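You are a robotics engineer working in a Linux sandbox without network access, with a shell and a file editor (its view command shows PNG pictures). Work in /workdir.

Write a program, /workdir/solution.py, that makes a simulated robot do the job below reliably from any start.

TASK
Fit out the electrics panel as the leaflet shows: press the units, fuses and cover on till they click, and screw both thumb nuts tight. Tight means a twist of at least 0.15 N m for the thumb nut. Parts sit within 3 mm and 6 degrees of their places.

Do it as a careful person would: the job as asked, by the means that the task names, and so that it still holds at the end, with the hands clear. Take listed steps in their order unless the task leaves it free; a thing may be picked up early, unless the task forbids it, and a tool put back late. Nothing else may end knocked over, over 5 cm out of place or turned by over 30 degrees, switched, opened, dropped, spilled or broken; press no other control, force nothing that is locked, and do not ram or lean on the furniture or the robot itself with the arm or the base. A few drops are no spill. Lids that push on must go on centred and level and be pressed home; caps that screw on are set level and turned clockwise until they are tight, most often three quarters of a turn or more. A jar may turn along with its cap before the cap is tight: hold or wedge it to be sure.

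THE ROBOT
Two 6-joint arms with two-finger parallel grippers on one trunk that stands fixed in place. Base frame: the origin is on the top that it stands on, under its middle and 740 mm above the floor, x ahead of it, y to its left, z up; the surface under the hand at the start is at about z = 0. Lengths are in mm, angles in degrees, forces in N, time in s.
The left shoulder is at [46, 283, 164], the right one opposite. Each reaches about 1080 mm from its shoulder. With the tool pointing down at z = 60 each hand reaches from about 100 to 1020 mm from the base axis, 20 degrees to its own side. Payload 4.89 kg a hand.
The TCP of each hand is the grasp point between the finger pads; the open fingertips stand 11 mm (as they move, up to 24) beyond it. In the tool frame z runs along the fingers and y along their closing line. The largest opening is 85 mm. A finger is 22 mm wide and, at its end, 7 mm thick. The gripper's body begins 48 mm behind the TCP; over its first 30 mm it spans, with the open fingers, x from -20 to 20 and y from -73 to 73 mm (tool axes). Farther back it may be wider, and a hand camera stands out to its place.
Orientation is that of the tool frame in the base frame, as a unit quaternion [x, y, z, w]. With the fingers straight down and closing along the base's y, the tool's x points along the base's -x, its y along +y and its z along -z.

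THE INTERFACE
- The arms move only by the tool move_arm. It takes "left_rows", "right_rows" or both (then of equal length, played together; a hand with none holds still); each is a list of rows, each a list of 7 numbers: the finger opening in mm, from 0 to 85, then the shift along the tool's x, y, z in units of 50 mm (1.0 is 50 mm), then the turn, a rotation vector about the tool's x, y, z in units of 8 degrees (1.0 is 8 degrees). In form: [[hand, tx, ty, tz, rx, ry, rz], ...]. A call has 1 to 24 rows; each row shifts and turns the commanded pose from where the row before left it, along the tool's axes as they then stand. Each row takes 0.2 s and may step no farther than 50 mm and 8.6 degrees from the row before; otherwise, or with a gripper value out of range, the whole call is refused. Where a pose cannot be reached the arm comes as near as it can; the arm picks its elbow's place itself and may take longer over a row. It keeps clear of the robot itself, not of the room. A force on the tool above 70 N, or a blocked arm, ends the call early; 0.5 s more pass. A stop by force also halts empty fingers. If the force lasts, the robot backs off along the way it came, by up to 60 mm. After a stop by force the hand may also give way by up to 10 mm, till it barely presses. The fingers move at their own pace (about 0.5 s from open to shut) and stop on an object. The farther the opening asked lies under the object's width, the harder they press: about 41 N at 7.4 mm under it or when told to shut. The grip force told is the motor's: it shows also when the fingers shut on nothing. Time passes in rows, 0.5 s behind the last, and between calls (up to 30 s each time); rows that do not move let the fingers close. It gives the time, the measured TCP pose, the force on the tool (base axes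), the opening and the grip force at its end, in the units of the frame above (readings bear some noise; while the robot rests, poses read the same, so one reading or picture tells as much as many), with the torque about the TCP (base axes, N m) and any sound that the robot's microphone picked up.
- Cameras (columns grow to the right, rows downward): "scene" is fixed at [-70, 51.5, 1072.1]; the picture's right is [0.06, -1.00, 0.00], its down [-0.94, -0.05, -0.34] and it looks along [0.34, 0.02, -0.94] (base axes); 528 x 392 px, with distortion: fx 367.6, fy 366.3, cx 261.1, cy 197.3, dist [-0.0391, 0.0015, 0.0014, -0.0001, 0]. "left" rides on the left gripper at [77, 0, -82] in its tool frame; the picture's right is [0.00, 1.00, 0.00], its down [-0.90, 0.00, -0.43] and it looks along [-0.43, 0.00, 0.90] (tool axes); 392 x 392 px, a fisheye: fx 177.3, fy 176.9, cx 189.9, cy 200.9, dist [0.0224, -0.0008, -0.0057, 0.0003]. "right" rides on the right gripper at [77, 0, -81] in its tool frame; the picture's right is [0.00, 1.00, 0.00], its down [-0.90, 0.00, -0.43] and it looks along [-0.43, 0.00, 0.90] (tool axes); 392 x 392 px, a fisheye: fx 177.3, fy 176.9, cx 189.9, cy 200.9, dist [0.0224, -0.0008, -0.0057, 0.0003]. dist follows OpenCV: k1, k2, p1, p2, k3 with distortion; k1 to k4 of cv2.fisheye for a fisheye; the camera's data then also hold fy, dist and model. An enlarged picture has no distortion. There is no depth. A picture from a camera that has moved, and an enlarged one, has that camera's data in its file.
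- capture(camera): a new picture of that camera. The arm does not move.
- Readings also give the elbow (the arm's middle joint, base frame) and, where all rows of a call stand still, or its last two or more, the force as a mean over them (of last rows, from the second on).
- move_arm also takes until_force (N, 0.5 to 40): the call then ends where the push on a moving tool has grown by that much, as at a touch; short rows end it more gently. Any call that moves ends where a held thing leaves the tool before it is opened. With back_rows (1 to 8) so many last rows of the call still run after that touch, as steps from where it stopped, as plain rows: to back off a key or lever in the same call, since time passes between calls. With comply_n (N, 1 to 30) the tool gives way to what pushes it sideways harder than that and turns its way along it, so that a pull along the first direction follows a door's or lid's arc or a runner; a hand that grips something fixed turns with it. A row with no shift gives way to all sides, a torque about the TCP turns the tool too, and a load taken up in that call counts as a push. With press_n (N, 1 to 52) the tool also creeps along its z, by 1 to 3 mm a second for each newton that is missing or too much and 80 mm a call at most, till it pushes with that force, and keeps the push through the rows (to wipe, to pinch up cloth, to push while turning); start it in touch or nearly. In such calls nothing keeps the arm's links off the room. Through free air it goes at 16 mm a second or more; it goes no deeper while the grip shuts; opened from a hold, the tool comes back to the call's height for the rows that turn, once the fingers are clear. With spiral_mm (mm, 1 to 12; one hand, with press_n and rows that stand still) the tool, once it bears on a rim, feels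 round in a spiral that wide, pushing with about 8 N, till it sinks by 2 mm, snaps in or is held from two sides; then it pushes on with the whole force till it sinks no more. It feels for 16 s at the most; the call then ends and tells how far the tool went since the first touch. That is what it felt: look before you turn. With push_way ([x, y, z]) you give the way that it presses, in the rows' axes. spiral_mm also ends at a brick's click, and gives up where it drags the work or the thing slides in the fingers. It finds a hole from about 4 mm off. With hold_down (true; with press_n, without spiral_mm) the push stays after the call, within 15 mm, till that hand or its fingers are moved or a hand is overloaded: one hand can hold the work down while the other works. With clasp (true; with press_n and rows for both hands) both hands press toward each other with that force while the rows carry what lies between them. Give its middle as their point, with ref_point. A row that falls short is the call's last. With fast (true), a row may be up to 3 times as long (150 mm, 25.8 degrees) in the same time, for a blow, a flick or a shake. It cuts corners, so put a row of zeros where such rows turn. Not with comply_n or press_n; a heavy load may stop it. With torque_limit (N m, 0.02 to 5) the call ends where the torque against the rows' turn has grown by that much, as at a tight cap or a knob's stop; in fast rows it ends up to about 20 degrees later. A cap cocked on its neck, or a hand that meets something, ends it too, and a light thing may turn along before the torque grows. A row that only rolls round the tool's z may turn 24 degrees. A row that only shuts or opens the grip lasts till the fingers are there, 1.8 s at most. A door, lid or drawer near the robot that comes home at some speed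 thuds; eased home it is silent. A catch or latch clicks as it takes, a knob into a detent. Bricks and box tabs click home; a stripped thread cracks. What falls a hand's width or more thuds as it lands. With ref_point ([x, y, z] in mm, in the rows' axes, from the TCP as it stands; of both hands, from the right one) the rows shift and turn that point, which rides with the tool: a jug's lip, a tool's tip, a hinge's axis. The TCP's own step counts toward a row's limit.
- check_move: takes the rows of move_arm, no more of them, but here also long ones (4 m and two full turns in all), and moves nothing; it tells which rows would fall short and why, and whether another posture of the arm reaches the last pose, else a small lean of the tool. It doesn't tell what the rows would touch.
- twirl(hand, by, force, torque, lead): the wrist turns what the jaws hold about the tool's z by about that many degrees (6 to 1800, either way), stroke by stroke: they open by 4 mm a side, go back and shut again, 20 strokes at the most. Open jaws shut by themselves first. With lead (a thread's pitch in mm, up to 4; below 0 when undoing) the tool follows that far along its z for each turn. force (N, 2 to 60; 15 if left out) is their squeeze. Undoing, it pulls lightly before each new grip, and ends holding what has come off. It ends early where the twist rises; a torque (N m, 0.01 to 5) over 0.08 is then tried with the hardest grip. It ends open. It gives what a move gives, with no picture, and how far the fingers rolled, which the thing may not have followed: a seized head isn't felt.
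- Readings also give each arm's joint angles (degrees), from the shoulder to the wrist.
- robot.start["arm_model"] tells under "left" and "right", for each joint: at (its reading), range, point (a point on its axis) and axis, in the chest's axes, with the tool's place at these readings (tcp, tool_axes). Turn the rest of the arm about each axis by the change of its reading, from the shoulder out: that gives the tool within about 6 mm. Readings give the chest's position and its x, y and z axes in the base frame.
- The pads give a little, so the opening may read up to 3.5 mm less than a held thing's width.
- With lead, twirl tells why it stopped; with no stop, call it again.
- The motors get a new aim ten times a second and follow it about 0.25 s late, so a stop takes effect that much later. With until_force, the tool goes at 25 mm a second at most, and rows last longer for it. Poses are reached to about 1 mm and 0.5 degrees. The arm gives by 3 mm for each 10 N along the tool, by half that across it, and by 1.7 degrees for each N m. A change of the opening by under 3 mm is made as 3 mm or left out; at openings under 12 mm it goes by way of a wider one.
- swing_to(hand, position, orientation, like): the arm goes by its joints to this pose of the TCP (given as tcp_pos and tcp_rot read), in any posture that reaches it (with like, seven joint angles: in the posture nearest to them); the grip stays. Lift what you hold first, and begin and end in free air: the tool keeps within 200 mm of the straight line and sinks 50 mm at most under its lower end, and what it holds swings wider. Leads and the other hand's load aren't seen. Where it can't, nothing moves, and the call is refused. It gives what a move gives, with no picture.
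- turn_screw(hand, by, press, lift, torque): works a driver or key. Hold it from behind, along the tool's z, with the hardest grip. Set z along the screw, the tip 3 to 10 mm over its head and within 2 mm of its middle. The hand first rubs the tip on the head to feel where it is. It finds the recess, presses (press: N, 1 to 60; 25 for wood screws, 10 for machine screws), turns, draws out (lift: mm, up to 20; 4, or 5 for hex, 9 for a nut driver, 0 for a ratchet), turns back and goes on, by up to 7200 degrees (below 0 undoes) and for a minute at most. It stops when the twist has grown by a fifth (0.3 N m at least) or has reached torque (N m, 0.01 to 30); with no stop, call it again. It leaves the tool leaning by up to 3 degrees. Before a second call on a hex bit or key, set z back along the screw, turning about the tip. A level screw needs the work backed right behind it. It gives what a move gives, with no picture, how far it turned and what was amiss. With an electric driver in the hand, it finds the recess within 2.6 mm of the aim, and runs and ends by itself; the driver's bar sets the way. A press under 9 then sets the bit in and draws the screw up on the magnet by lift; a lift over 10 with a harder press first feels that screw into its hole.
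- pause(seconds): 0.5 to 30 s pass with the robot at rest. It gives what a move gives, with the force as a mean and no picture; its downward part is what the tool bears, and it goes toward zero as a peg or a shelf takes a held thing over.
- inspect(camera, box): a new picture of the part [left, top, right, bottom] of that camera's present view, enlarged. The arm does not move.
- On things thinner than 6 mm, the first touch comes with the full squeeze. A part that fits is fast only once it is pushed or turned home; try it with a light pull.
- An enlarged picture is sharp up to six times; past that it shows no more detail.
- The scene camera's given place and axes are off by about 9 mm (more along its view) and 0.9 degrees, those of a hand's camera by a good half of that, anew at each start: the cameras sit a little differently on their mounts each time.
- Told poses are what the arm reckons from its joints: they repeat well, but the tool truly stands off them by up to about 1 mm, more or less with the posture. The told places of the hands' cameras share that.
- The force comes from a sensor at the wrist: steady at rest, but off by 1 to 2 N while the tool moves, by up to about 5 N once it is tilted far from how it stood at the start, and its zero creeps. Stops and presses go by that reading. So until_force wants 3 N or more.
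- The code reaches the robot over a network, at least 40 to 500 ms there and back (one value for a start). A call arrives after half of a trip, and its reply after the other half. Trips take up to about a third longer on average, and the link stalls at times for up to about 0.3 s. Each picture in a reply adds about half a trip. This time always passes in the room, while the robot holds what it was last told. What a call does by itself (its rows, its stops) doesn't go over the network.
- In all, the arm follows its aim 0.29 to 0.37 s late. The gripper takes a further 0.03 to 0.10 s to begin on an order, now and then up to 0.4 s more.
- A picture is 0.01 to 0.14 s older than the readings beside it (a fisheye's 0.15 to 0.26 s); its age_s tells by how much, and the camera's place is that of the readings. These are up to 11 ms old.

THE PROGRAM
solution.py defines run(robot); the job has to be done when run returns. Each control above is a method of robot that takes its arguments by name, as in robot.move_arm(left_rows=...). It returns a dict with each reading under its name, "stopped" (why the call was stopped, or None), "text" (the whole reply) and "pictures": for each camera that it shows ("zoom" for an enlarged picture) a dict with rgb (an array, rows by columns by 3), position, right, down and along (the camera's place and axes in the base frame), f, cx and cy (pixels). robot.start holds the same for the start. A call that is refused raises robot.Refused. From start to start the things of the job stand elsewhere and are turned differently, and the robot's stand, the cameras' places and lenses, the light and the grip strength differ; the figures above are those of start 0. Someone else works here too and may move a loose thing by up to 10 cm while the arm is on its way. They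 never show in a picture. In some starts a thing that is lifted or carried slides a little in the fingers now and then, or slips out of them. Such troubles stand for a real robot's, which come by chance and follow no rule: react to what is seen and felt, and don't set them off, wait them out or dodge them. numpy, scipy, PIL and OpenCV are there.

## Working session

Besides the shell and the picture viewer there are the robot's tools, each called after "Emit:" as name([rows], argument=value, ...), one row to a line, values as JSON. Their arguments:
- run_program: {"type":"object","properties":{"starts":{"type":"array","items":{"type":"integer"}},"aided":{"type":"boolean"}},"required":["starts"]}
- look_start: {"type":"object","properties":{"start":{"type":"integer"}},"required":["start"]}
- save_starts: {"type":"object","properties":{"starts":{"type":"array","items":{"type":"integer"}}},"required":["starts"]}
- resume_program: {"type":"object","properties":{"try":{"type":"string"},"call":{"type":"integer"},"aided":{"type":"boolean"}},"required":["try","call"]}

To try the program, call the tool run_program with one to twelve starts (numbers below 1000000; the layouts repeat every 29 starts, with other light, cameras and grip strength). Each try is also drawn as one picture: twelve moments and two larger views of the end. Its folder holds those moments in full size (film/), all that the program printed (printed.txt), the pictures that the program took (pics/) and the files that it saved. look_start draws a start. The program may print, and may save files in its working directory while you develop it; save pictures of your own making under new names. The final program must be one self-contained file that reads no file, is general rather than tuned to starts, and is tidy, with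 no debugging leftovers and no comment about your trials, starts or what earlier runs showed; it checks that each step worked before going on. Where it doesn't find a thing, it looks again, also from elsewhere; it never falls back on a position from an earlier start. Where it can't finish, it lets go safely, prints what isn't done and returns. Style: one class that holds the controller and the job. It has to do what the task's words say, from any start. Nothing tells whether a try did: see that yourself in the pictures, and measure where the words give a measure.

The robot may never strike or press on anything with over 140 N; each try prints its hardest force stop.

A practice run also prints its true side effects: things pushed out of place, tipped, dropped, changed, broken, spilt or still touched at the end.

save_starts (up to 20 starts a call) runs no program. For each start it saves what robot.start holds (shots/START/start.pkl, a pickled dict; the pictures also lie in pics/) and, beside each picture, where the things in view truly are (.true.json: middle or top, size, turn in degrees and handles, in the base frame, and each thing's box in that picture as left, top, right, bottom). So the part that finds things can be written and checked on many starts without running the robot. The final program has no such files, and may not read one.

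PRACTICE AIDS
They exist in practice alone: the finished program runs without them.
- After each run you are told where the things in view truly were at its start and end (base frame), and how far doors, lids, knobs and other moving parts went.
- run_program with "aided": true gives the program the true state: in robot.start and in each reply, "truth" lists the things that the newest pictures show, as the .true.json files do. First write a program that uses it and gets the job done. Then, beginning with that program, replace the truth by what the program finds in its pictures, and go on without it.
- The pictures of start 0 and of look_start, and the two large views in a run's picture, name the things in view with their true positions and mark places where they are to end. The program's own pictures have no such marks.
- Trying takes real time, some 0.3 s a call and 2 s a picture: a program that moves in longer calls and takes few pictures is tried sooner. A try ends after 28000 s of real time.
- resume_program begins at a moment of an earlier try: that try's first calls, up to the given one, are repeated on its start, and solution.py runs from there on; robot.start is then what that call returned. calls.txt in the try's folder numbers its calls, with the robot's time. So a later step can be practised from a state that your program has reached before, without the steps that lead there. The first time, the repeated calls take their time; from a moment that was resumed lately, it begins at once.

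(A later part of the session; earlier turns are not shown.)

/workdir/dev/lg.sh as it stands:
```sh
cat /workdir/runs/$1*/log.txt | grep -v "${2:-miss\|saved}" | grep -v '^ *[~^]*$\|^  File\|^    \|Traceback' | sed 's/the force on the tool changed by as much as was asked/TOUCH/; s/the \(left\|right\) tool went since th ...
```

Emit:
run_program(starts=[3,6,9,10,11,15,17,18], aided=true)

```text
start 3: the program ran to its end; ended at 1840 s after 983 calls; force stops 0; side effects: none; picture: runs/045_start3/film.png
truly, at the start (base frame, mm): bike battery middle [434.0, 143.0, 58.0], turned 134.0 degrees; battery clamp bar middle [348.0, 117.0, 26.0], turned -90.0 degrees; thumb nut middle [248.0, 237.0, 11.0], turned -174.0 degrees; thumb nut middle [142.0, 236.0, 7.0], turned -25.0 degrees; red blade fuse middle [226.0, -34.0, 15.0], turned 29.0 degrees; blue blade fuse middle [290.0, 139.0, 15.0], turned -23.0 degrees; yellow blade fuse middle [217.0, -199.0, 15.0], turned 91.0 degrees; green blade fuse middle [166.0, 91.0, 3.0], turned -85.0 degrees; fuse cover middle [233.0, -410.0, 25.0], turned -90.0 degrees; ignition unit middle [438.0, -370.0, 39.0], turned -90.0 degrees; finned regulator middle [514.0, -437.0, 21.0], turned 153.0 degrees; starter relay middle [377.0, -397.0, 26.0], turned -91.0 degrees; flasher can middle [349.0, -509.0, 27.0], turned -163.0 degrees; electrics leaflet middle [617.0, -162.0, 133.0], turned -90.0 degrees; electrics panel middle [363.0, -145.0, 76.0], turned -90.0 degrees; electrics board middle [343.0, -145.0, 11.0], turned -90.0 degrees
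truly, at the end (base frame, mm): bike battery middle [434.0, 143.0, 58.0], turned 134.0 degrees; battery clamp bar middle [348.0, 117.0, 26.0], turned -90.0 degrees; thumb nut middle [248.0, 237.0, 11.0], turned -174.0 degrees; thumb nut middle [142.0, 236.0, 7.0], turned -25.0 degrees; red blade fuse middle [226.0, -34.0, 15.0], turned 29.0 degrees; blue blade fuse middle [290.0, 139.0, 15.0], turned -23.0 degrees; yellow blade fuse middle [217.0, -199.0, 15.0], turned 91.0 degrees; green blade fuse middle [166.0, 91.0, 3.0], turned -85.0 degrees; fuse cover middle [233.0, -410.0, 25.0], turned -90.0 degrees; ignition unit middle [421.0, -230.0, 61.0], turned 90.0 degrees; finned regulator middle [354.0, -169.0, 55.0], turned -89.0 degrees; starter relay middle [377.0, -397.0, 26.0], turned -92.0 degrees; flasher can middle [349.0, -509.0, 27.0], turned -163.0 degrees; blue work shirt middle [372.0, 390.0, 48.0], its own corners (two of the hem, then the upper outer ends) [[358.0, 483.0, 8.0], [392.0, 380.0, 6.0], [237.0, 461.0, 16.0], [428.0, 463.0, 5.0]], the middle of its top edge [346.0, 277.0, 8.0], 12% lying open; orange washing basket middle [350.0, 380.0, 43.0], turned -87.0 degrees
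ignition unit: the right hand was stopped: DROP injected
regulator: the left hand was stopped: DROP injected
regulator: it is nowhere to be seen
regulator: it is nowhere to be seen
regulator: it is nowhere to be seen
regulator: it is nowhere to be seen
regulator: it is nowhere to be seen
regulator: it is nowhere to be seen
regulator: it is nowhere to be seen
regulator: it is nowhere to be seen
regulator: it is nowhere to be seen
regulator: it is nowhere to be seen
regulator: it is nowhere to be seen
regulator: it is nowhere to be seen
regulator: it is nowhere to be seen
regulator: it is nowhere to be seen
regulator: it is nowhere to be seen
regulator: it is nowhere to be seen
regulator: it is nowhere to be seen
regulator: it is nowhere to be seen
regulator: it is nowhere to be seen
regulator: it is nowhere to be seen
regulator: it is nowhere to be seen
regulator: it is nowhere to be seen
regulator: it is nowhere to be seen
regulator: it is nowhere to be seen
regulator: it is nowhere to be seen
regulator: it is nowhere to be seen
regulator: it is nowhere to be seen
Not done: regulator, flasher, relay, red fuse, blue fuse, yellow fuse, green fuse, cover, battery, clamp bar, thumb nut, thumb nut

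start 6: the program ran to its end; ended at 2068 s after 1043 calls; force stops 0; side effects: none; picture: runs/045_start6/film.png
truly, at the start (base frame, mm): bike battery middle [486.0, 226.0, 58.0], turned 159.0 degrees; battery clamp bar middle [348.0, 217.0, 26.0], turned -90.0 degrees; thumb nut middle [167.0, 213.0, 7.0], turned 24.0 degrees; thumb nut middle [152.0, 6.0, 7.0], turned -135.0 degrees; red blade fuse middle [159.0, -67.0, 3.0], turned -15.0 degrees; blue blade fuse middle [217.0, 42.0, 15.0], turned -36.0 degrees; yellow blade fuse middle [240.0, 90.0, 15.0], turned 130.0 degrees; green blade fuse middle [141.0, 335.0, 3.0], turned 89.0 degrees; fuse cover middle [233.0, -310.0, 25.0], turned -90.0 degrees; ignition unit middle [481.0, -265.0, 24.0], turned 97.0 degrees; finned regulator middle [409.0, -368.0, 34.0], turned 170.0 degrees; starter relay middle [376.0, -237.0, 26.0], turned 49.0 degrees; flasher can middle [611.0, -334.0, 15.0], turned 18.0 degrees; electrics leaflet middle [618.0, -45.0, 133.0], turned -90.0 degrees; electrics panel middle [363.0, -45.0, 76.0], turned -90.0 degrees; electrics board middle [343.0, -45.0, 11.0], turned -90.0 degrees
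truly, at the end (base frame, mm): bike battery middle [375.0, -448.0, 30.0], turned 0.0 degrees; battery clamp bar middle [347.0, 218.0, 26.0], turned -93.0 degrees; thumb nut middle [167.0, 213.0, 7.0], turned 24.0 degrees; thumb nut middle [152.0, 6.0, 7.0], turned -135.0 degrees; red blade fuse middle [159.0, -67.0, 3.0], turned -15.0 degrees; blue blade fuse middle [217.0, 42.0, 15.0], turned -36.0 degrees; yellow blade fuse middle [240.0, 91.0, 15.0], turned 130.0 degrees; green blade fuse middle [141.0, 335.0, 3.0], turned 89.0 degrees; fuse cover middle [233.0, -310.0, 25.0], turned -90.0 degrees; ignition unit middle [421.0, -130.0, 61.0], turned -90.0 degrees; finned regulator middle [367.0, -130.0, 57.0], turned -90.0 degrees; starter relay middle [306.0, -53.0, 50.0], turned 2.0 degrees; flasher can middle [311.0, -150.0, 57.0], turned 90.0 degrees; blue work shirt middle [338.0, 498.0, 48.0], its own corners (two of the hem, then the upper outer ends) [[326.0, 592.0, 8.0], [358.0, 489.0, 6.0], [205.0, 573.0, 16.0], [396.0, 570.0, 5.0]], the middle of its top edge [310.0, 386.0, 8.0], 12% lying open; orange washing basket middle [316.0, 489.0, 43.0], turned -88.0 degrees
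flasher: the left hand was stopped: DROP injected
relay: the right hand was stopped: DROP injected
relay: it was not made out from close by
relay: no way was found to grasp it
relay: it was not made out from close by
relay: it is nowhere to be seen
relay: it is nowhere to be seen
relay: it is nowhere to be seen
relay: it is nowhere to be seen
relay: it is nowhere to be seen
relay: it is nowhere to be seen
relay: it is nowhere to be seen
relay: it was not made out from close by
relay: it is nowhere to be seen
relay: it was not made out from close by
relay: it is nowhere to be seen
relay: it is nowhere to be seen
relay: it is nowhere to be seen
relay: it is nowhere to be seen
relay: it is nowhere to be seen
relay: it is nowhere to be seen
relay: it is nowhere to be seen
relay: it is nowhere to be seen
relay: it is nowhere to be seen
Not done: relay, red fuse, blue fuse, yellow fuse, green fuse, cover, battery, clamp bar, thumb nut, thumb nut

start 9: the program ran to its end; ended at 2687 s after 1484 calls; force stops 0; side effects: none; picture: runs/045_start9/film.png
truly, at the start (base frame, mm): bike battery middle [429.0, 243.0, 58.0], turned -176.0 degrees; battery clamp bar middle [298.0, 217.0, 26.0], turned -90.0 degrees; thumb nut middle [185.0, 31.0, 19.0], turned 13.0 degrees; thumb nut middle [180.0, 320.0, 19.0], turned 81.0 degrees; red blade fuse middle [126.0, 200.0, 3.0], turned 7.0 degrees; blue blade fuse middle [209.0, 232.0, 15.0], turned 14.0 degrees; green blade fuse middle [149.0, 35.0, 15.0], turned -10.0 degrees; fuse cover middle [230.0, -227.0, 25.0], turned -8.0 degrees; ignition unit middle [437.0, -245.0, 24.0], turned 2.0 degrees; finned regulator middle [461.0, -342.0, 21.0], turned -135.0 degrees; starter relay middle [338.0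, -292.0, 26.0], turned -29.0 degrees; flasher can middle [331.0, -385.0, 27.0], turned -67.0 degrees; electrics leaflet middle [576.0, -14.0, 133.0], turned -92.0 degrees; electrics panel middle [313.0, -45.0, 76.0], turned -90.0 degrees; blue work shirt middle [375.0, 494.0, 48.0], its own corners (two of the hem, then the upper outer ends) [[364.0, 588.0, 8.0], [395.0, 484.0, 6.0], [242.0, 570.0, 16.0], [433.0, 566.0, 5.0]], the middle of its top edge [345.0, 382.0, 8.0], 12% lying open; orange washing basket middle [353.0, 486.0, 43.0], turned -88.0 degrees
truly, at the end (base frame, mm): bike battery middle [429.0, 243.0, 58.0], turned -176.0 degrees; battery clamp bar middle [298.0, 217.0, 26.0], turned -90.0 degrees; thumb nut middle [185.0, 31.0, 19.0], turned 13.0 degrees; thumb nut middle [180.0, 320.0, 19.0], turned 81.0 degrees; red blade fuse middle [265.0, 63.0, 49.0], turned 90.0 degrees; blue blade fuse middle [265.0, 39.0, 49.0], turned -90.0 degrees; yellow blade fuse middle [86.0, -61.0, 3.0], turned 144.0 degrees; green blade fuse middle [150.0, 35.0, 15.0], turned -10.0 degrees; fuse cover middle [230.0, -227.0, 25.0], turned -8.0 degrees; ignition unit middle [371.0, -130.0, 61.0], turned -90.0 degrees; finned regulator middle [317.0, -130.0, 57.0], turned -90.0 degrees; starter relay middle [261.0, -85.0, 54.0], turned 0.0 degrees; flasher can middle [261.0, -150.0, 57.0], turned 90.0 degrees; blue work shirt middle [375.0, 494.0, 48.0], its own corners (two of the hem, then the upper outer ends) [[364.0, 588.0, 8.0], [395.0, 484.0, 6.0], [242.0, 570.0, 16.0], [433.0, 566.0, 5.0]], the middle of its top edge [345.0, 382.0, 8.0], 12% lying open; orange washing basket middle [353.0, 486.0, 43.0], turned -88.0 degrees
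flasher: the right hand was stopped: DROP injected
relay: the right hand was stopped: DROP injected
relay: it was not made out from close by
relay: the fingers did not shut on it
relay: it was not made out from close by
red fuse: the right hand was stopped: DROP injected
yellow fuse: it was not made out from close by
yellow fuse: it is nowhere to be seen
yellow fuse: it is nowhere to be seen
yellow fuse: it is nowhere to be seen
yellow fuse: it is nowhere to be seen
yellow fuse: it is nowhere to be seen
yellow fuse: it is nowhere to be seen
yellow fuse: it is nowhere to be seen
yellow fuse: it is nowhere to be seen
yellow fuse: it is nowhere to be seen
yellow fuse: it is nowhere to be seen
yellow fuse: it is nowhere to be seen
yellow fuse: it is nowhere to be seen
yellow fuse: it is nowhere to be seen
yellow fuse: it is nowhere to be seen
yellow fuse: it is nowhere to be seen
yellow fuse: it is nowhere to be seen
yellow fuse: it is nowhere to be seen
yellow fuse: it is nowhere to be seen
yellow fuse: it is nowhere to be seen
yellow fuse: it is nowhere to be seen
yellow fuse: it is nowhere to be seen
yellow fuse: it is nowhere to be seen
yellow fuse: it is nowhere to be seen
yellow fuse: it is nowhere to be seen
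yellow fuse: it is nowhere to be seen
Not done: yellow fuse, green fuse, cover, battery, clamp bar, thumb nut, thumb nut

start 10: the program ran to its end; ended at 2160 s after 934 calls; force stops 0; side effects: none; picture: runs/045_start10/film.png
truly, at the start (base frame, mm): bike battery middle [473.0, 216.0, 58.0], turned -102.0 degrees; battery clamp bar middle [348.0, 217.0, 26.0], turned -90.0 degrees; thumb nut middle [276.0, 161.0, 19.0], turned -135.0 degrees; thumb nut middle [139.0, 248.0, 7.0], turned 177.0 degrees; red blade fuse middle [146.0, 59.0, 3.0], turned -99.0 degrees; blue blade fuse middle [164.0, 355.0, 3.0], turned 60.0 degrees; yellow blade fuse middle [235.0, -59.0, 15.0], turned -26.0 degrees; green blade fuse middle [155.0, -119.0, 3.0], turned -77.0 degrees; fuse cover middle [203.0, -215.0, 25.0], turned 110.0 degrees; ignition unit middle [483.0, -284.0, 24.0], turned 93.0 degrees; finned regulator middle [464.0, -405.0, 25.0], turned -146.0 degrees; starter relay middle [361.0, -308.0, 26.0], turned 15.0 degrees; flasher can middle [305.0, -447.0, 15.0], turned -103.0 degrees; electrics leaflet middle [620.0, -33.0, 133.0], turned -90.0 degrees; electrics panel middle [363.0, -45.0, 76.0], turned -90.0 degrees; electrics board middle [343.0, -45.0, 11.0], turned -90.0 degrees
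truly, at the end (base frame, mm): bike battery middle [414.0, 10.0, 77.0], turned -90.0 degrees; battery clamp bar middle [414.0, 10.0, 121.0], turned 90.0 degrees; thumb nut middle [413.0, 81.0, 132.0], turned 176.0 degrees; thumb nut middle [413.0, -61.0, 132.0], turned 151.0 degrees; red blade fuse middle [316.0, 63.0, 49.0], turned -90.0 degrees; blue blade fuse middle [315.0, 39.0, 49.0], turned 90.0 degrees; yellow blade fuse middle [315.0, 15.0, 49.0], turned 90.0 degrees; green blade fuse middle [315.0, -9.0, 49.0], turned -90.0 degrees; fuse cover middle [315.0, 27.0, 51.0], turned -90.0 degrees; ignition unit middle [421.0, -130.0, 61.0], turned -89.0 degrees; finned regulator middle [367.0, -130.0, 57.0], turned 90.0 degrees; starter relay middle [311.0, -85.0, 54.0], turned 180.0 degrees; flasher can middle [311.0, -150.0, 57.0], turned -90.0 degrees; blue work shirt middle [379.0, 478.0, 48.0], its own corners (two of the hem, then the upper outer ends) [[369.0, 572.0, 8.0], [398.0, 468.0, 6.0], [247.0, 556.0, 16.0], [438.0, 549.0, 5.0]], the middle of its top edge [348.0, 366.0, 8.0], 12% lying open; orange washing basket middle [357.0, 470.0, 43.0], turned -89.0 degrees
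ignition unit: the right hand was stopped: DROP injected
regulator: the right hand was stopped: DROP injected
flasher: the left hand was stopped: DROP injected
blue fuse: the right hand was stopped: DROP injected
yellow fuse: the right hand was stopped: DROP injected
clamp bar: the left hand was stopped: DROP injected
The panel is fitted out.

start 11: the program ran to its end; ended at 1816 s after 1003 calls; force stops 0; side effects: none; picture: runs/045_start11/film.png
truly, at the start (base frame, mm): bike battery middle [496.0, 267.0, 58.0], turned -125.0 degrees; battery clamp bar middle [348.0, 217.0, 26.0], turned -90.0 degrees; thumb nut middle [169.0, 287.0, 7.0], turned 127.0 degrees; thumb nut middle [208.0, 337.0, 7.0], turned -117.0 degrees; red blade fuse middle [219.0, -20.0, 15.0], turned 128.0 degrees; blue blade fuse middle [250.0, 317.0, 15.0], turned 88.0 degrees; yellow blade fuse middle [247.0, 42.0, 15.0], turned -165.0 degrees; green blade fuse middle [226.0, 97.0, 15.0], turned 157.0 degrees; fuse cover middle [233.0, -310.0, 25.0], turned -90.0 degrees; ignition unit middle [466.0, -219.0, 24.0], turned 68.0 degrees; finned regulator middle [385.0, -346.0, 25.0], turned -49.0 degrees; starter relay middle [334.0, -222.0, 26.0], turned 132.0 degrees; flasher can middle [483.0, -477.0, 15.0], turned 127.0 degrees; electrics leaflet middle [618.0, -45.0, 133.0], turned -90.0 degrees; electrics panel middle [363.0, -45.0, 76.0], turned -90.0 degrees; electrics board middle [343.0, -45.0, 11.0], turned -90.0 degrees
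truly, at the end (base frame, mm): bike battery middle [496.0, 267.0, 58.0], turned -125.0 degrees; battery clamp bar middle [348.0, 217.0, 26.0], turned -90.0 degrees; thumb nut middle [169.0, 287.0, 7.0], turned 127.0 degrees; thumb nut middle [208.0, 337.0, 7.0], turned -117.0 degrees; red blade fuse middle [219.0, -20.0, 15.0], turned 128.0 degrees; blue blade fuse middle [250.0, 317.0, 15.0], turned 88.0 degrees; yellow blade fuse middle [247.0, 42.0, 15.0], turned -165.0 degrees; green blade fuse middle [226.0, 97.0, 15.0], turned 157.0 degrees; fuse cover middle [233.0, -310.0, 25.0], turned -90.0 degrees; ignition unit middle [421.0, -130.0, 61.0], turned 90.0 degrees; finned regulator middle [308.0, -113.0, 53.0], turned 131.0 degrees; starter relay middle [334.0, -222.0, 26.0], turned 132.0 degrees; flasher can middle [483.0, -477.0, 15.0], turned 127.0 degrees; blue work shirt middle [341.0, 498.0, 48.0], its own corners (two of the hem, then the upper outer ends) [[333.0, 592.0, 8.0], [361.0, 487.0, 6.0], [211.0, 577.0, 16.0], [401.0, 568.0, 5.0]], the middle of its top edge [309.0, 386.0, 8.0], 12% lying open; orange washing basket middle [319.0, 490.0, 43.0], turned -90.0 degrees
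ignition unit: the right hand was stopped: DROP injected
regulator: the right hand was stopped: DROP injected
regulator: it is nowhere to be seen
regulator: it is nowhere to be seen
regulator: it is nowhere to be seen
regulator: it is nowhere to be seen
regulator: it is nowhere to be seen
regulator: it is nowhere to be seen
regulator: it is nowhere to be seen
regulator: it is nowhere to be seen
regulator: it is nowhere to be seen
regulator: it is nowhere to be seen
regulator: it is nowhere to be seen
regulator: it is nowhere to be seen
regulator: it is nowhere to be seen
regulator: it is nowhere to be seen
regulator: it is nowhere to be seen
regulator: it is nowhere to be seen
regulator: it was not made out from close by
regulator: it is nowhere to be seen
regulator: it is nowhere to be seen
regulator: it is nowhere to be seen
regulator: it is nowhere to be seen
regulator: it is nowhere to be seen
regulator: it is nowhere to be seen
regulator: it is nowhere to be seen
regulator: it is nowhere to be seen
regulator: it is nowhere to be seen
regulator: it is nowhere to be seen
Not done: regulator, flasher, relay, red fuse, blue fuse, yellow fuse, green fuse, cover, battery, clamp bar, thumb nut, thumb nut

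start 15: the program ran to its end; ended at 3141 s after 1856 calls; force stops 0; side effects: none; picture: runs/045_start15/film.png
truly, at the start (base frame, mm): bike battery middle [452.0, 281.0, 58.0], turned 129.0 degrees; battery clamp bar middle [348.0, 217.0, 26.0], turned -90.0 degrees; thumb nut middle [157.0, 262.0, 7.0], turned -100.0 degrees; thumb nut middle [211.0, -89.0, 19.0], turned 108.0 degrees; red blade fuse middle [155.0, 210.0, 3.0], turned 72.0 degrees; blue blade fuse middle [211.0, 67.0, 15.0], turned -59.0 degrees; yellow blade fuse middle [183.0, 142.0, 9.0], turned -172.0 degrees; green blade fuse middle [134.0, -68.0, 3.0], turned -116.0 degrees; fuse cover middle [233.0, -310.0, 25.0], turned -90.0 degrees; ignition unit middle [394.0, -245.0, 24.0], turned -73.0 degrees; finned regulator middle [425.0, -408.0, 25.0], turned 84.0 degrees; starter relay middle [479.0, -313.0, 26.0], turned -122.0 degrees; flasher can middle [406.0, -344.0, 27.0], turned 6.0 degrees; electrics leaflet middle [632.0, -41.0, 133.0], turned -91.0 degrees; electrics panel middle [363.0, -45.0, 76.0], turned -90.0 degrees; electrics board middle [343.0, -45.0, 11.0], turned -90.0 degrees
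truly, at the end (base frame, mm): bike battery middle [414.0, 9.0, 78.0], turned -90.0 degrees; battery clamp bar middle [414.0, 10.0, 121.0], turned -90.0 degrees; thumb nut middle [413.0, 81.0, 134.0], turned 7.0 degrees; thumb nut middle [343.0, -48.0, 39.0], turned 83.0 degrees; red blade fuse middle [315.0, 63.0, 49.0], turned -90.0 degrees; blue blade fuse middle [315.0, 39.0, 49.0], turned -90.0 degrees; yellow blade fuse middle [315.0, 15.0, 49.0], turned -90.0 degrees; green blade fuse middle [316.0, -9.0, 49.0], turned -90.0 degrees; fuse cover middle [315.0, 27.0, 51.0], turned 90.0 degrees; ignition unit middle [421.0, -130.0, 61.0], turned -90.0 degrees; finned regulator middle [367.0, -130.0, 57.0], turned -90.0 degrees; starter relay middle [311.0, -85.0, 54.0], turned -90.0 degrees; flasher can middle [311.0, -150.0, 57.0], turned -90.0 degrees; blue work shirt middle [342.0, 498.0, 48.0], its own corners (two of the hem, then the upper outer ends) [[337.0, 592.0, 8.0], [361.0, 487.0, 6.0], [214.0, 581.0, 16.0], [404.0, 565.0, 5.0]], the middle of its top edge [306.0, 387.0, 8.0], 12% lying open; orange washing basket middle [319.0, 490.0, 43.0], turned -92.0 degrees
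regulator: the right hand was stopped: DROP injected
flasher: it was not made out from close by
flasher: the right hand was stopped: DROP injected
relay: it was not made out from close by
red fuse: the left hand was stopped: DROP injected
cover: the left hand was stopped: DROP injected
clamp bar: the left hand was stopped: DROP injected
thumb nut: the right hand was stopped: DROP injected
thumb nut: there is no clear way for the left hand
thumb nut: the right hand was stopped: DROP injected
thumb nut: it is nowhere to be seen
thumb nut: it is nowhere to be seen
thumb nut: it is nowhere to be seen
thumb nut: it is nowhere to be seen
thumb nut: it is nowhere to be seen
thumb nut: it is nowhere to be seen
thumb nut: it is nowhere to be seen
thumb nut: it is nowhere to be seen
thumb nut: it is nowhere to be seen
thumb nut: it is nowhere to be seen
thumb nut: it is nowhere to be seen
thumb nut: it is nowhere to be seen
thumb nut: it is nowhere to be seen
thumb nut: it is nowhere to be seen
thumb nut: it is nowhere to be seen
thumb nut: it is nowhere to be seen
thumb nut: it is nowhere to be seen
thumb nut: it is nowhere to be seen
thumb nut: it is nowhere to be seen
thumb nut: it is nowhere to be seen
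thumb nut: it is nowhere to be seen
thumb nut: it is nowhere to be seen
thumb nut: it is nowhere to be seen
thumb nut: it is nowhere to be seen
thumb nut: it is nowhere to be seen
thumb nut: it is nowhere to be seen
thumb nut: it is nowhere to be seen
thumb nut: it is nowhere to be seen
Not done: thumb nut, thumb nut

start 17: the program ran to its end; ended at 2174 s after 993 calls; force stops 0; side effects: none; picture: runs/045_start17/film.png
truly, at the start (base frame, mm): bike battery middle [414.0, 229.0, 58.0], turned 83.0 degrees; battery clamp bar middle [348.0, 217.0, 26.0], turned -90.0 degrees; thumb nut middle [263.0, 146.0, 19.0], turned -146.0 degrees; thumb nut middle [230.0, -19.0, 19.0], turned -92.0 degrees; red blade fuse middle [257.0, 228.0, 15.0], turned 26.0 degrees; blue blade fuse middle [167.0, 242.0, 3.0], turned 89.0 degrees; yellow blade fuse middle [210.0, -136.0, 15.0], turned -127.0 degrees; green blade fuse middle [192.0, 167.0, 15.0], turned -180.0 degrees; fuse cover middle [222.0, -247.0, 25.0], turned 8.0 degrees; ignition unit middle [399.0, -234.0, 24.0], turned 67.0 degrees; finned regulator middle [394.0, -380.0, 25.0], turned -113.0 degrees; starter relay middle [471.0, -296.0, 26.0], turned -128.0 degrees; flasher can middle [386.0, -502.0, 15.0], turned -139.0 degrees; electrics leaflet middle [625.0, -4.0, 133.0], turned -91.0 degrees; electrics panel middle [363.0, -45.0, 76.0], turned -90.0 degrees; electrics board middle [343.0, -45.0, 11.0], turned -90.0 degrees
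truly, at the end (base frame, mm): bike battery middle [414.0, 229.0, 58.0], turned 83.0 degrees; battery clamp bar middle [348.0, 217.0, 26.0], turned -90.0 degrees; thumb nut middle [263.0, 146.0, 19.0], turned -146.0 degrees; thumb nut middle [230.0, -19.0, 19.0], turned -92.0 degrees; red blade fuse middle [257.0, 228.0, 15.0], turned 26.0 degrees; blue blade fuse middle [167.0, 242.0, 3.0], turned 89.0 degrees; yellow blade fuse middle [210.0, -136.0, 15.0], turned -127.0 degrees; green blade fuse middle [192.0, 167.0, 15.0], turned -180.0 degrees; fuse cover middle [222.0, -247.0, 25.0], turned 8.0 degrees; ignition unit middle [421.0, -130.0, 61.0], turned -90.0 degrees; finned regulator middle [342.0, -111.0, 53.0], turned -128.0 degrees; starter relay middle [471.0, -296.0, 26.0], turned -128.0 degrees; flasher can middle [386.0, -502.0, 15.0], turned -139.0 degrees; blue work shirt middle [344.0, 477.0, 48.0], its own corners (two of the hem, then the upper outer ends) [[329.0, 570.0, 8.0], [364.0, 468.0, 6.0], [208.0, 547.0, 16.0], [398.0, 551.0, 5.0]], the middle of its top edge [318.0, 362.0, 9.0], 12% lying open; orange washing basket middle [322.0, 467.0, 43.0], turned -86.0 degrees
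ignition unit: the right hand was stopped: DROP injected
regulator: the left hand was stopped: DROP injected
regulator: it is nowhere to be seen
regulator: it is nowhere to be seen
regulator: it is nowhere to be seen
regulator: it is nowhere to be seen
regulator: it is nowhere to be seen
regulator: it is nowhere to be seen
regulator: it is nowhere to be seen
regulator: it is nowhere to be seen
regulator: it is nowhere to be seen
regulator: it is nowhere to be seen
regulator: it is nowhere to be seen
regulator: it is nowhere to be seen
regulator: it is nowhere to be seen
regulator: it is nowhere to be seen
regulator: it is nowhere to be seen
regulator: it is nowhere to be seen
regulator: it is nowhere to be seen
regulator: it is nowhere to be seen
regulator: it is nowhere to be seen
regulator: it is nowhere to be seen
regulator: it is nowhere to be seen
regulator: it is nowhere to be seen
regulator: it is nowhere to be seen
regulator: it is nowhere to be seen
regulator: it is nowhere to be seen
regulator: it is nowhere to be seen
regulator: it is nowhere to be seen
Not done: regulator, flasher, relay, red fuse, blue fuse, yellow fuse, green fuse, cover, battery, clamp bar, thumb nut, thumb nut

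start 18: the program ran to its end; ended at 1905 s after 906 calls; force stops 0; side effects: none; picture: runs/045_start18/film.png
truly, at the start (base frame, mm): bike battery middle [527.0, 260.0, 54.0], turned 142.0 degrees; battery clamp bar middle [348.0, 217.0, 26.0], turned -90.0 degrees; thumb nut middle [241.0, 338.0, 7.0], turned 132.0 degrees; thumb nut middle [131.0, 111.0, 7.0], turned 150.0 degrees; red blade fuse middle [232.0, 37.0, 15.0], turned 98.0 degrees; blue blade fuse middle [173.0, 4.0, 10.0], turned -107.0 degrees; yellow blade fuse middle [159.0, 367.0, 3.0], turned 137.0 degrees; green blade fuse middle [299.0, 130.0, 15.0], turned 59.0 degrees; fuse cover middle [233.0, -310.0, 25.0], turned -90.0 degrees; ignition unit middle [394.0, -264.0, 24.0], turned -89.0 degrees; finned regulator middle [399.0, -426.0, 22.0], turned 100.0 degrees; starter relay middle [488.0, -263.0, 26.0], turned -44.0 degrees; flasher can middle [315.0, -309.0, 27.0], turned 110.0 degrees; electrics leaflet middle [622.0, -44.0, 133.0], turned -89.0 degrees; electrics panel middle [363.0, -45.0, 76.0], turned -90.0 degrees; electrics board middle [343.0, -45.0, 11.0], turned -90.0 degrees
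truly, at the end (base frame, mm): bike battery middle [527.0, 260.0, 54.0], turned 142.0 degrees; battery clamp bar middle [348.0, 217.0, 26.0], turned -90.0 degrees; thumb nut middle [241.0, 338.0, 7.0], turned 132.0 degrees; thumb nut middle [131.0, 111.0, 7.0], turned 150.0 degrees; red blade fuse middle [232.0, 37.0, 15.0], turned 98.0 degrees; blue blade fuse middle [173.0, 4.0, 10.0], turned -107.0 degrees; yellow blade fuse middle [159.0, 367.0, 3.0], turned 137.0 degrees; green blade fuse middle [299.0, 130.0, 15.0], turned 59.0 degrees; fuse cover middle [233.0, -310.0, 25.0], turned -90.0 degrees; ignition unit middle [421.0, -130.0, 61.0], turned -91.0 degrees; finned regulator middle [354.0, 32.0, 51.0], turned 46.0 degrees; starter relay middle [488.0, -263.0, 26.0], turned -43.0 degrees; flasher can middle [315.0, -309.0, 27.0], turned 110.0 degrees; blue work shirt middle [453.0, 469.0, 48.0], its own corners (two of the hem, then the upper outer ends) [[444.0, 563.0, 8.0], [472.0, 458.0, 6.0], [322.0, 547.0, 16.0], [512.0, 539.0, 5.0]], the middle of its top edge [421.0, 357.0, 8.0], 12% lying open; orange washing basket middle [431.0, 461.0, 43.0], turned -90.0 degrees
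regulator: the left hand was stopped: DROP injected
regulator: it was not made out from close by
regulator: it is nowhere to be seen
regulator: it is nowhere to be seen
regulator: it is nowhere to be seen
regulator: it is nowhere to be seen
regulator: it is nowhere to be seen
regulator: it is nowhere to be seen
regulator: it is nowhere to be seen
regulator: it is nowhere to be seen
regulator: it is nowhere to be seen
regulator: it is nowhere to be seen
regulator: it is nowhere to be seen
regulator: it is nowhere to be seen
regulator: it is nowhere to be seen
regulator: it is nowhere to be seen
regulator: it is nowhere to be seen
regulator: it is nowhere to be seen
regulator: it is nowhere to be seen
regulator: it is nowhere to be seen
regulator: it is nowhere to be seen
regulator: it is nowhere to be seen
regulator: it is nowhere to be seen
regulator: it is nowhere to be seen
regulator: it is nowhere to be seen
regulator: it is nowhere to be seen
regulator: it is nowhere to be seen
Not done: regulator, flasher, relay, red fuse, blue fuse, yellow fuse, green fuse, cover, battery, clamp bar, thumb nut, thumb nut
```

```bash
cd /workdir; ls runs | tail -8
```

```text
045_start10
045_start11
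045_start15
045_start17
045_start18
045_start3
045_start6
045_start9
```

```bash
cd /workdir; sh dev/lg.sh 045_start6 "miss\|panel\|pads\|saved\|nowhere\|NONE\|DROP inj" 150 | sed -n '/----- relay/,$p' | grep -v "^\S* \S* \(pre\|close_on\|held\|spot\|taker\)" | head -24; sh dev/lg.sh 045_start9 "miss\|panel\|pads\|saved\|nowhere" 150 | grep -i "yellow" | head -5; python - <<'EOF'
import cv2,numpy as np,glob,os
def last(run,k):
    F=sorted(glob.glob(f'/workdir/runs/{run}/pics/*_zoom.png'),key=lambda f:int(os.path.basename(f)[:-9])); return cv2.imread(F[k])
a=[last('045_start6',-15),last('045_start15',-15),last('045_start3',-10),last('045_start9',-3)]
cv2.imwrite('/tmp/a.png',np.hstack([cv2.resize(x,(480,480)) for x in a]))
EOF
```

```text
[296 579s] ----- relay
[304 591s] exam relay right q0.98 [377. -238. 26.] err [0.6 -1.4 -0.1] tilt 89.4/90 v33
[308 605s] plan right False -1.46 28 [-11.2 0. -3.7] [-0. -0.1 -10. ] 185
[320 630s] STOP DROP relay [358. -149. 162.]
[362 712s] exam relay right q0.16 [171. 217. 16.] err [-134.8 269.5 -34. ] tilt 29.3/104 v36
[362 712s] TROUBLE RuntimeError('it was not made out from close by') | advance examine 
[411 816s] exam battery left q0.96 [487. 225. 58.] err [1.3 -0.8 -0.2] tilt 0.1/0 v37
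[411 816s] exam relay left q0.71 [482. 235. 30.] err [176.5 288.3 -20. ] tilt 16.8/104 v38
[411 816s] TROUBLE RuntimeError('no way was found to grasp it') | advance pick plan_drag 
[413 829s] TROUBLE RuntimeError('it was not made out from close by') | advance examine 
[659 1291s] exam battery left q0.96 [487. 225. 58.] err [1.4 -0.9 -0.3] tilt 0.1/0 v39
[659 1291s] exam relay left q0.63 [491. 232. 39.] err [185.2 285.3 -11.3] tilt 22.3/104 v40
[665 1308s] exam battery left q1.03 [487. 225. 58.] err [0.8 -0.9 -0.2] tilt 0.2/0 v41
[668 1314s] plan left True -0.19 46 [0. 0. 47.6] [-0. -0. -10.] 283
[695 1367s] TROUBLE RuntimeError('it was not made out from close by') | advance examine 
[768 1515s] exam relay left q0.06 [156. 8. 20.] err [-149.9 61. -30. ] tilt 25.3/104 v44
[768 1515s] TROUBLE RuntimeError('it was not made out from close by') | advance examine 
[675 1334s] ----- yellow fuse
[683 1345s] exam yellow fuse left q1.07 [82. 9. 3.] err [-0. -0.3 0.2] tilt 88.0/87 v78
[688 1353s] pre yellow fuse left b0.75 [0.9 0.6 -0. ] [-0. -0. 0.1] err [0.9 -0.8 -0.1] tilt 88.0/87 v79
[697 1364s] held yellow fuse left b0.64 [-0.3 0.1 -0.3] [0.1 -1.7 0.1] err [0.6 -0.4 0.1] tilt 89.7/88 v80
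[709 1386s] exam yellow fuse left q1.06 [96. 11. 3.] err [0.2 0.2 0.1] tilt 87.9/87 v81
```

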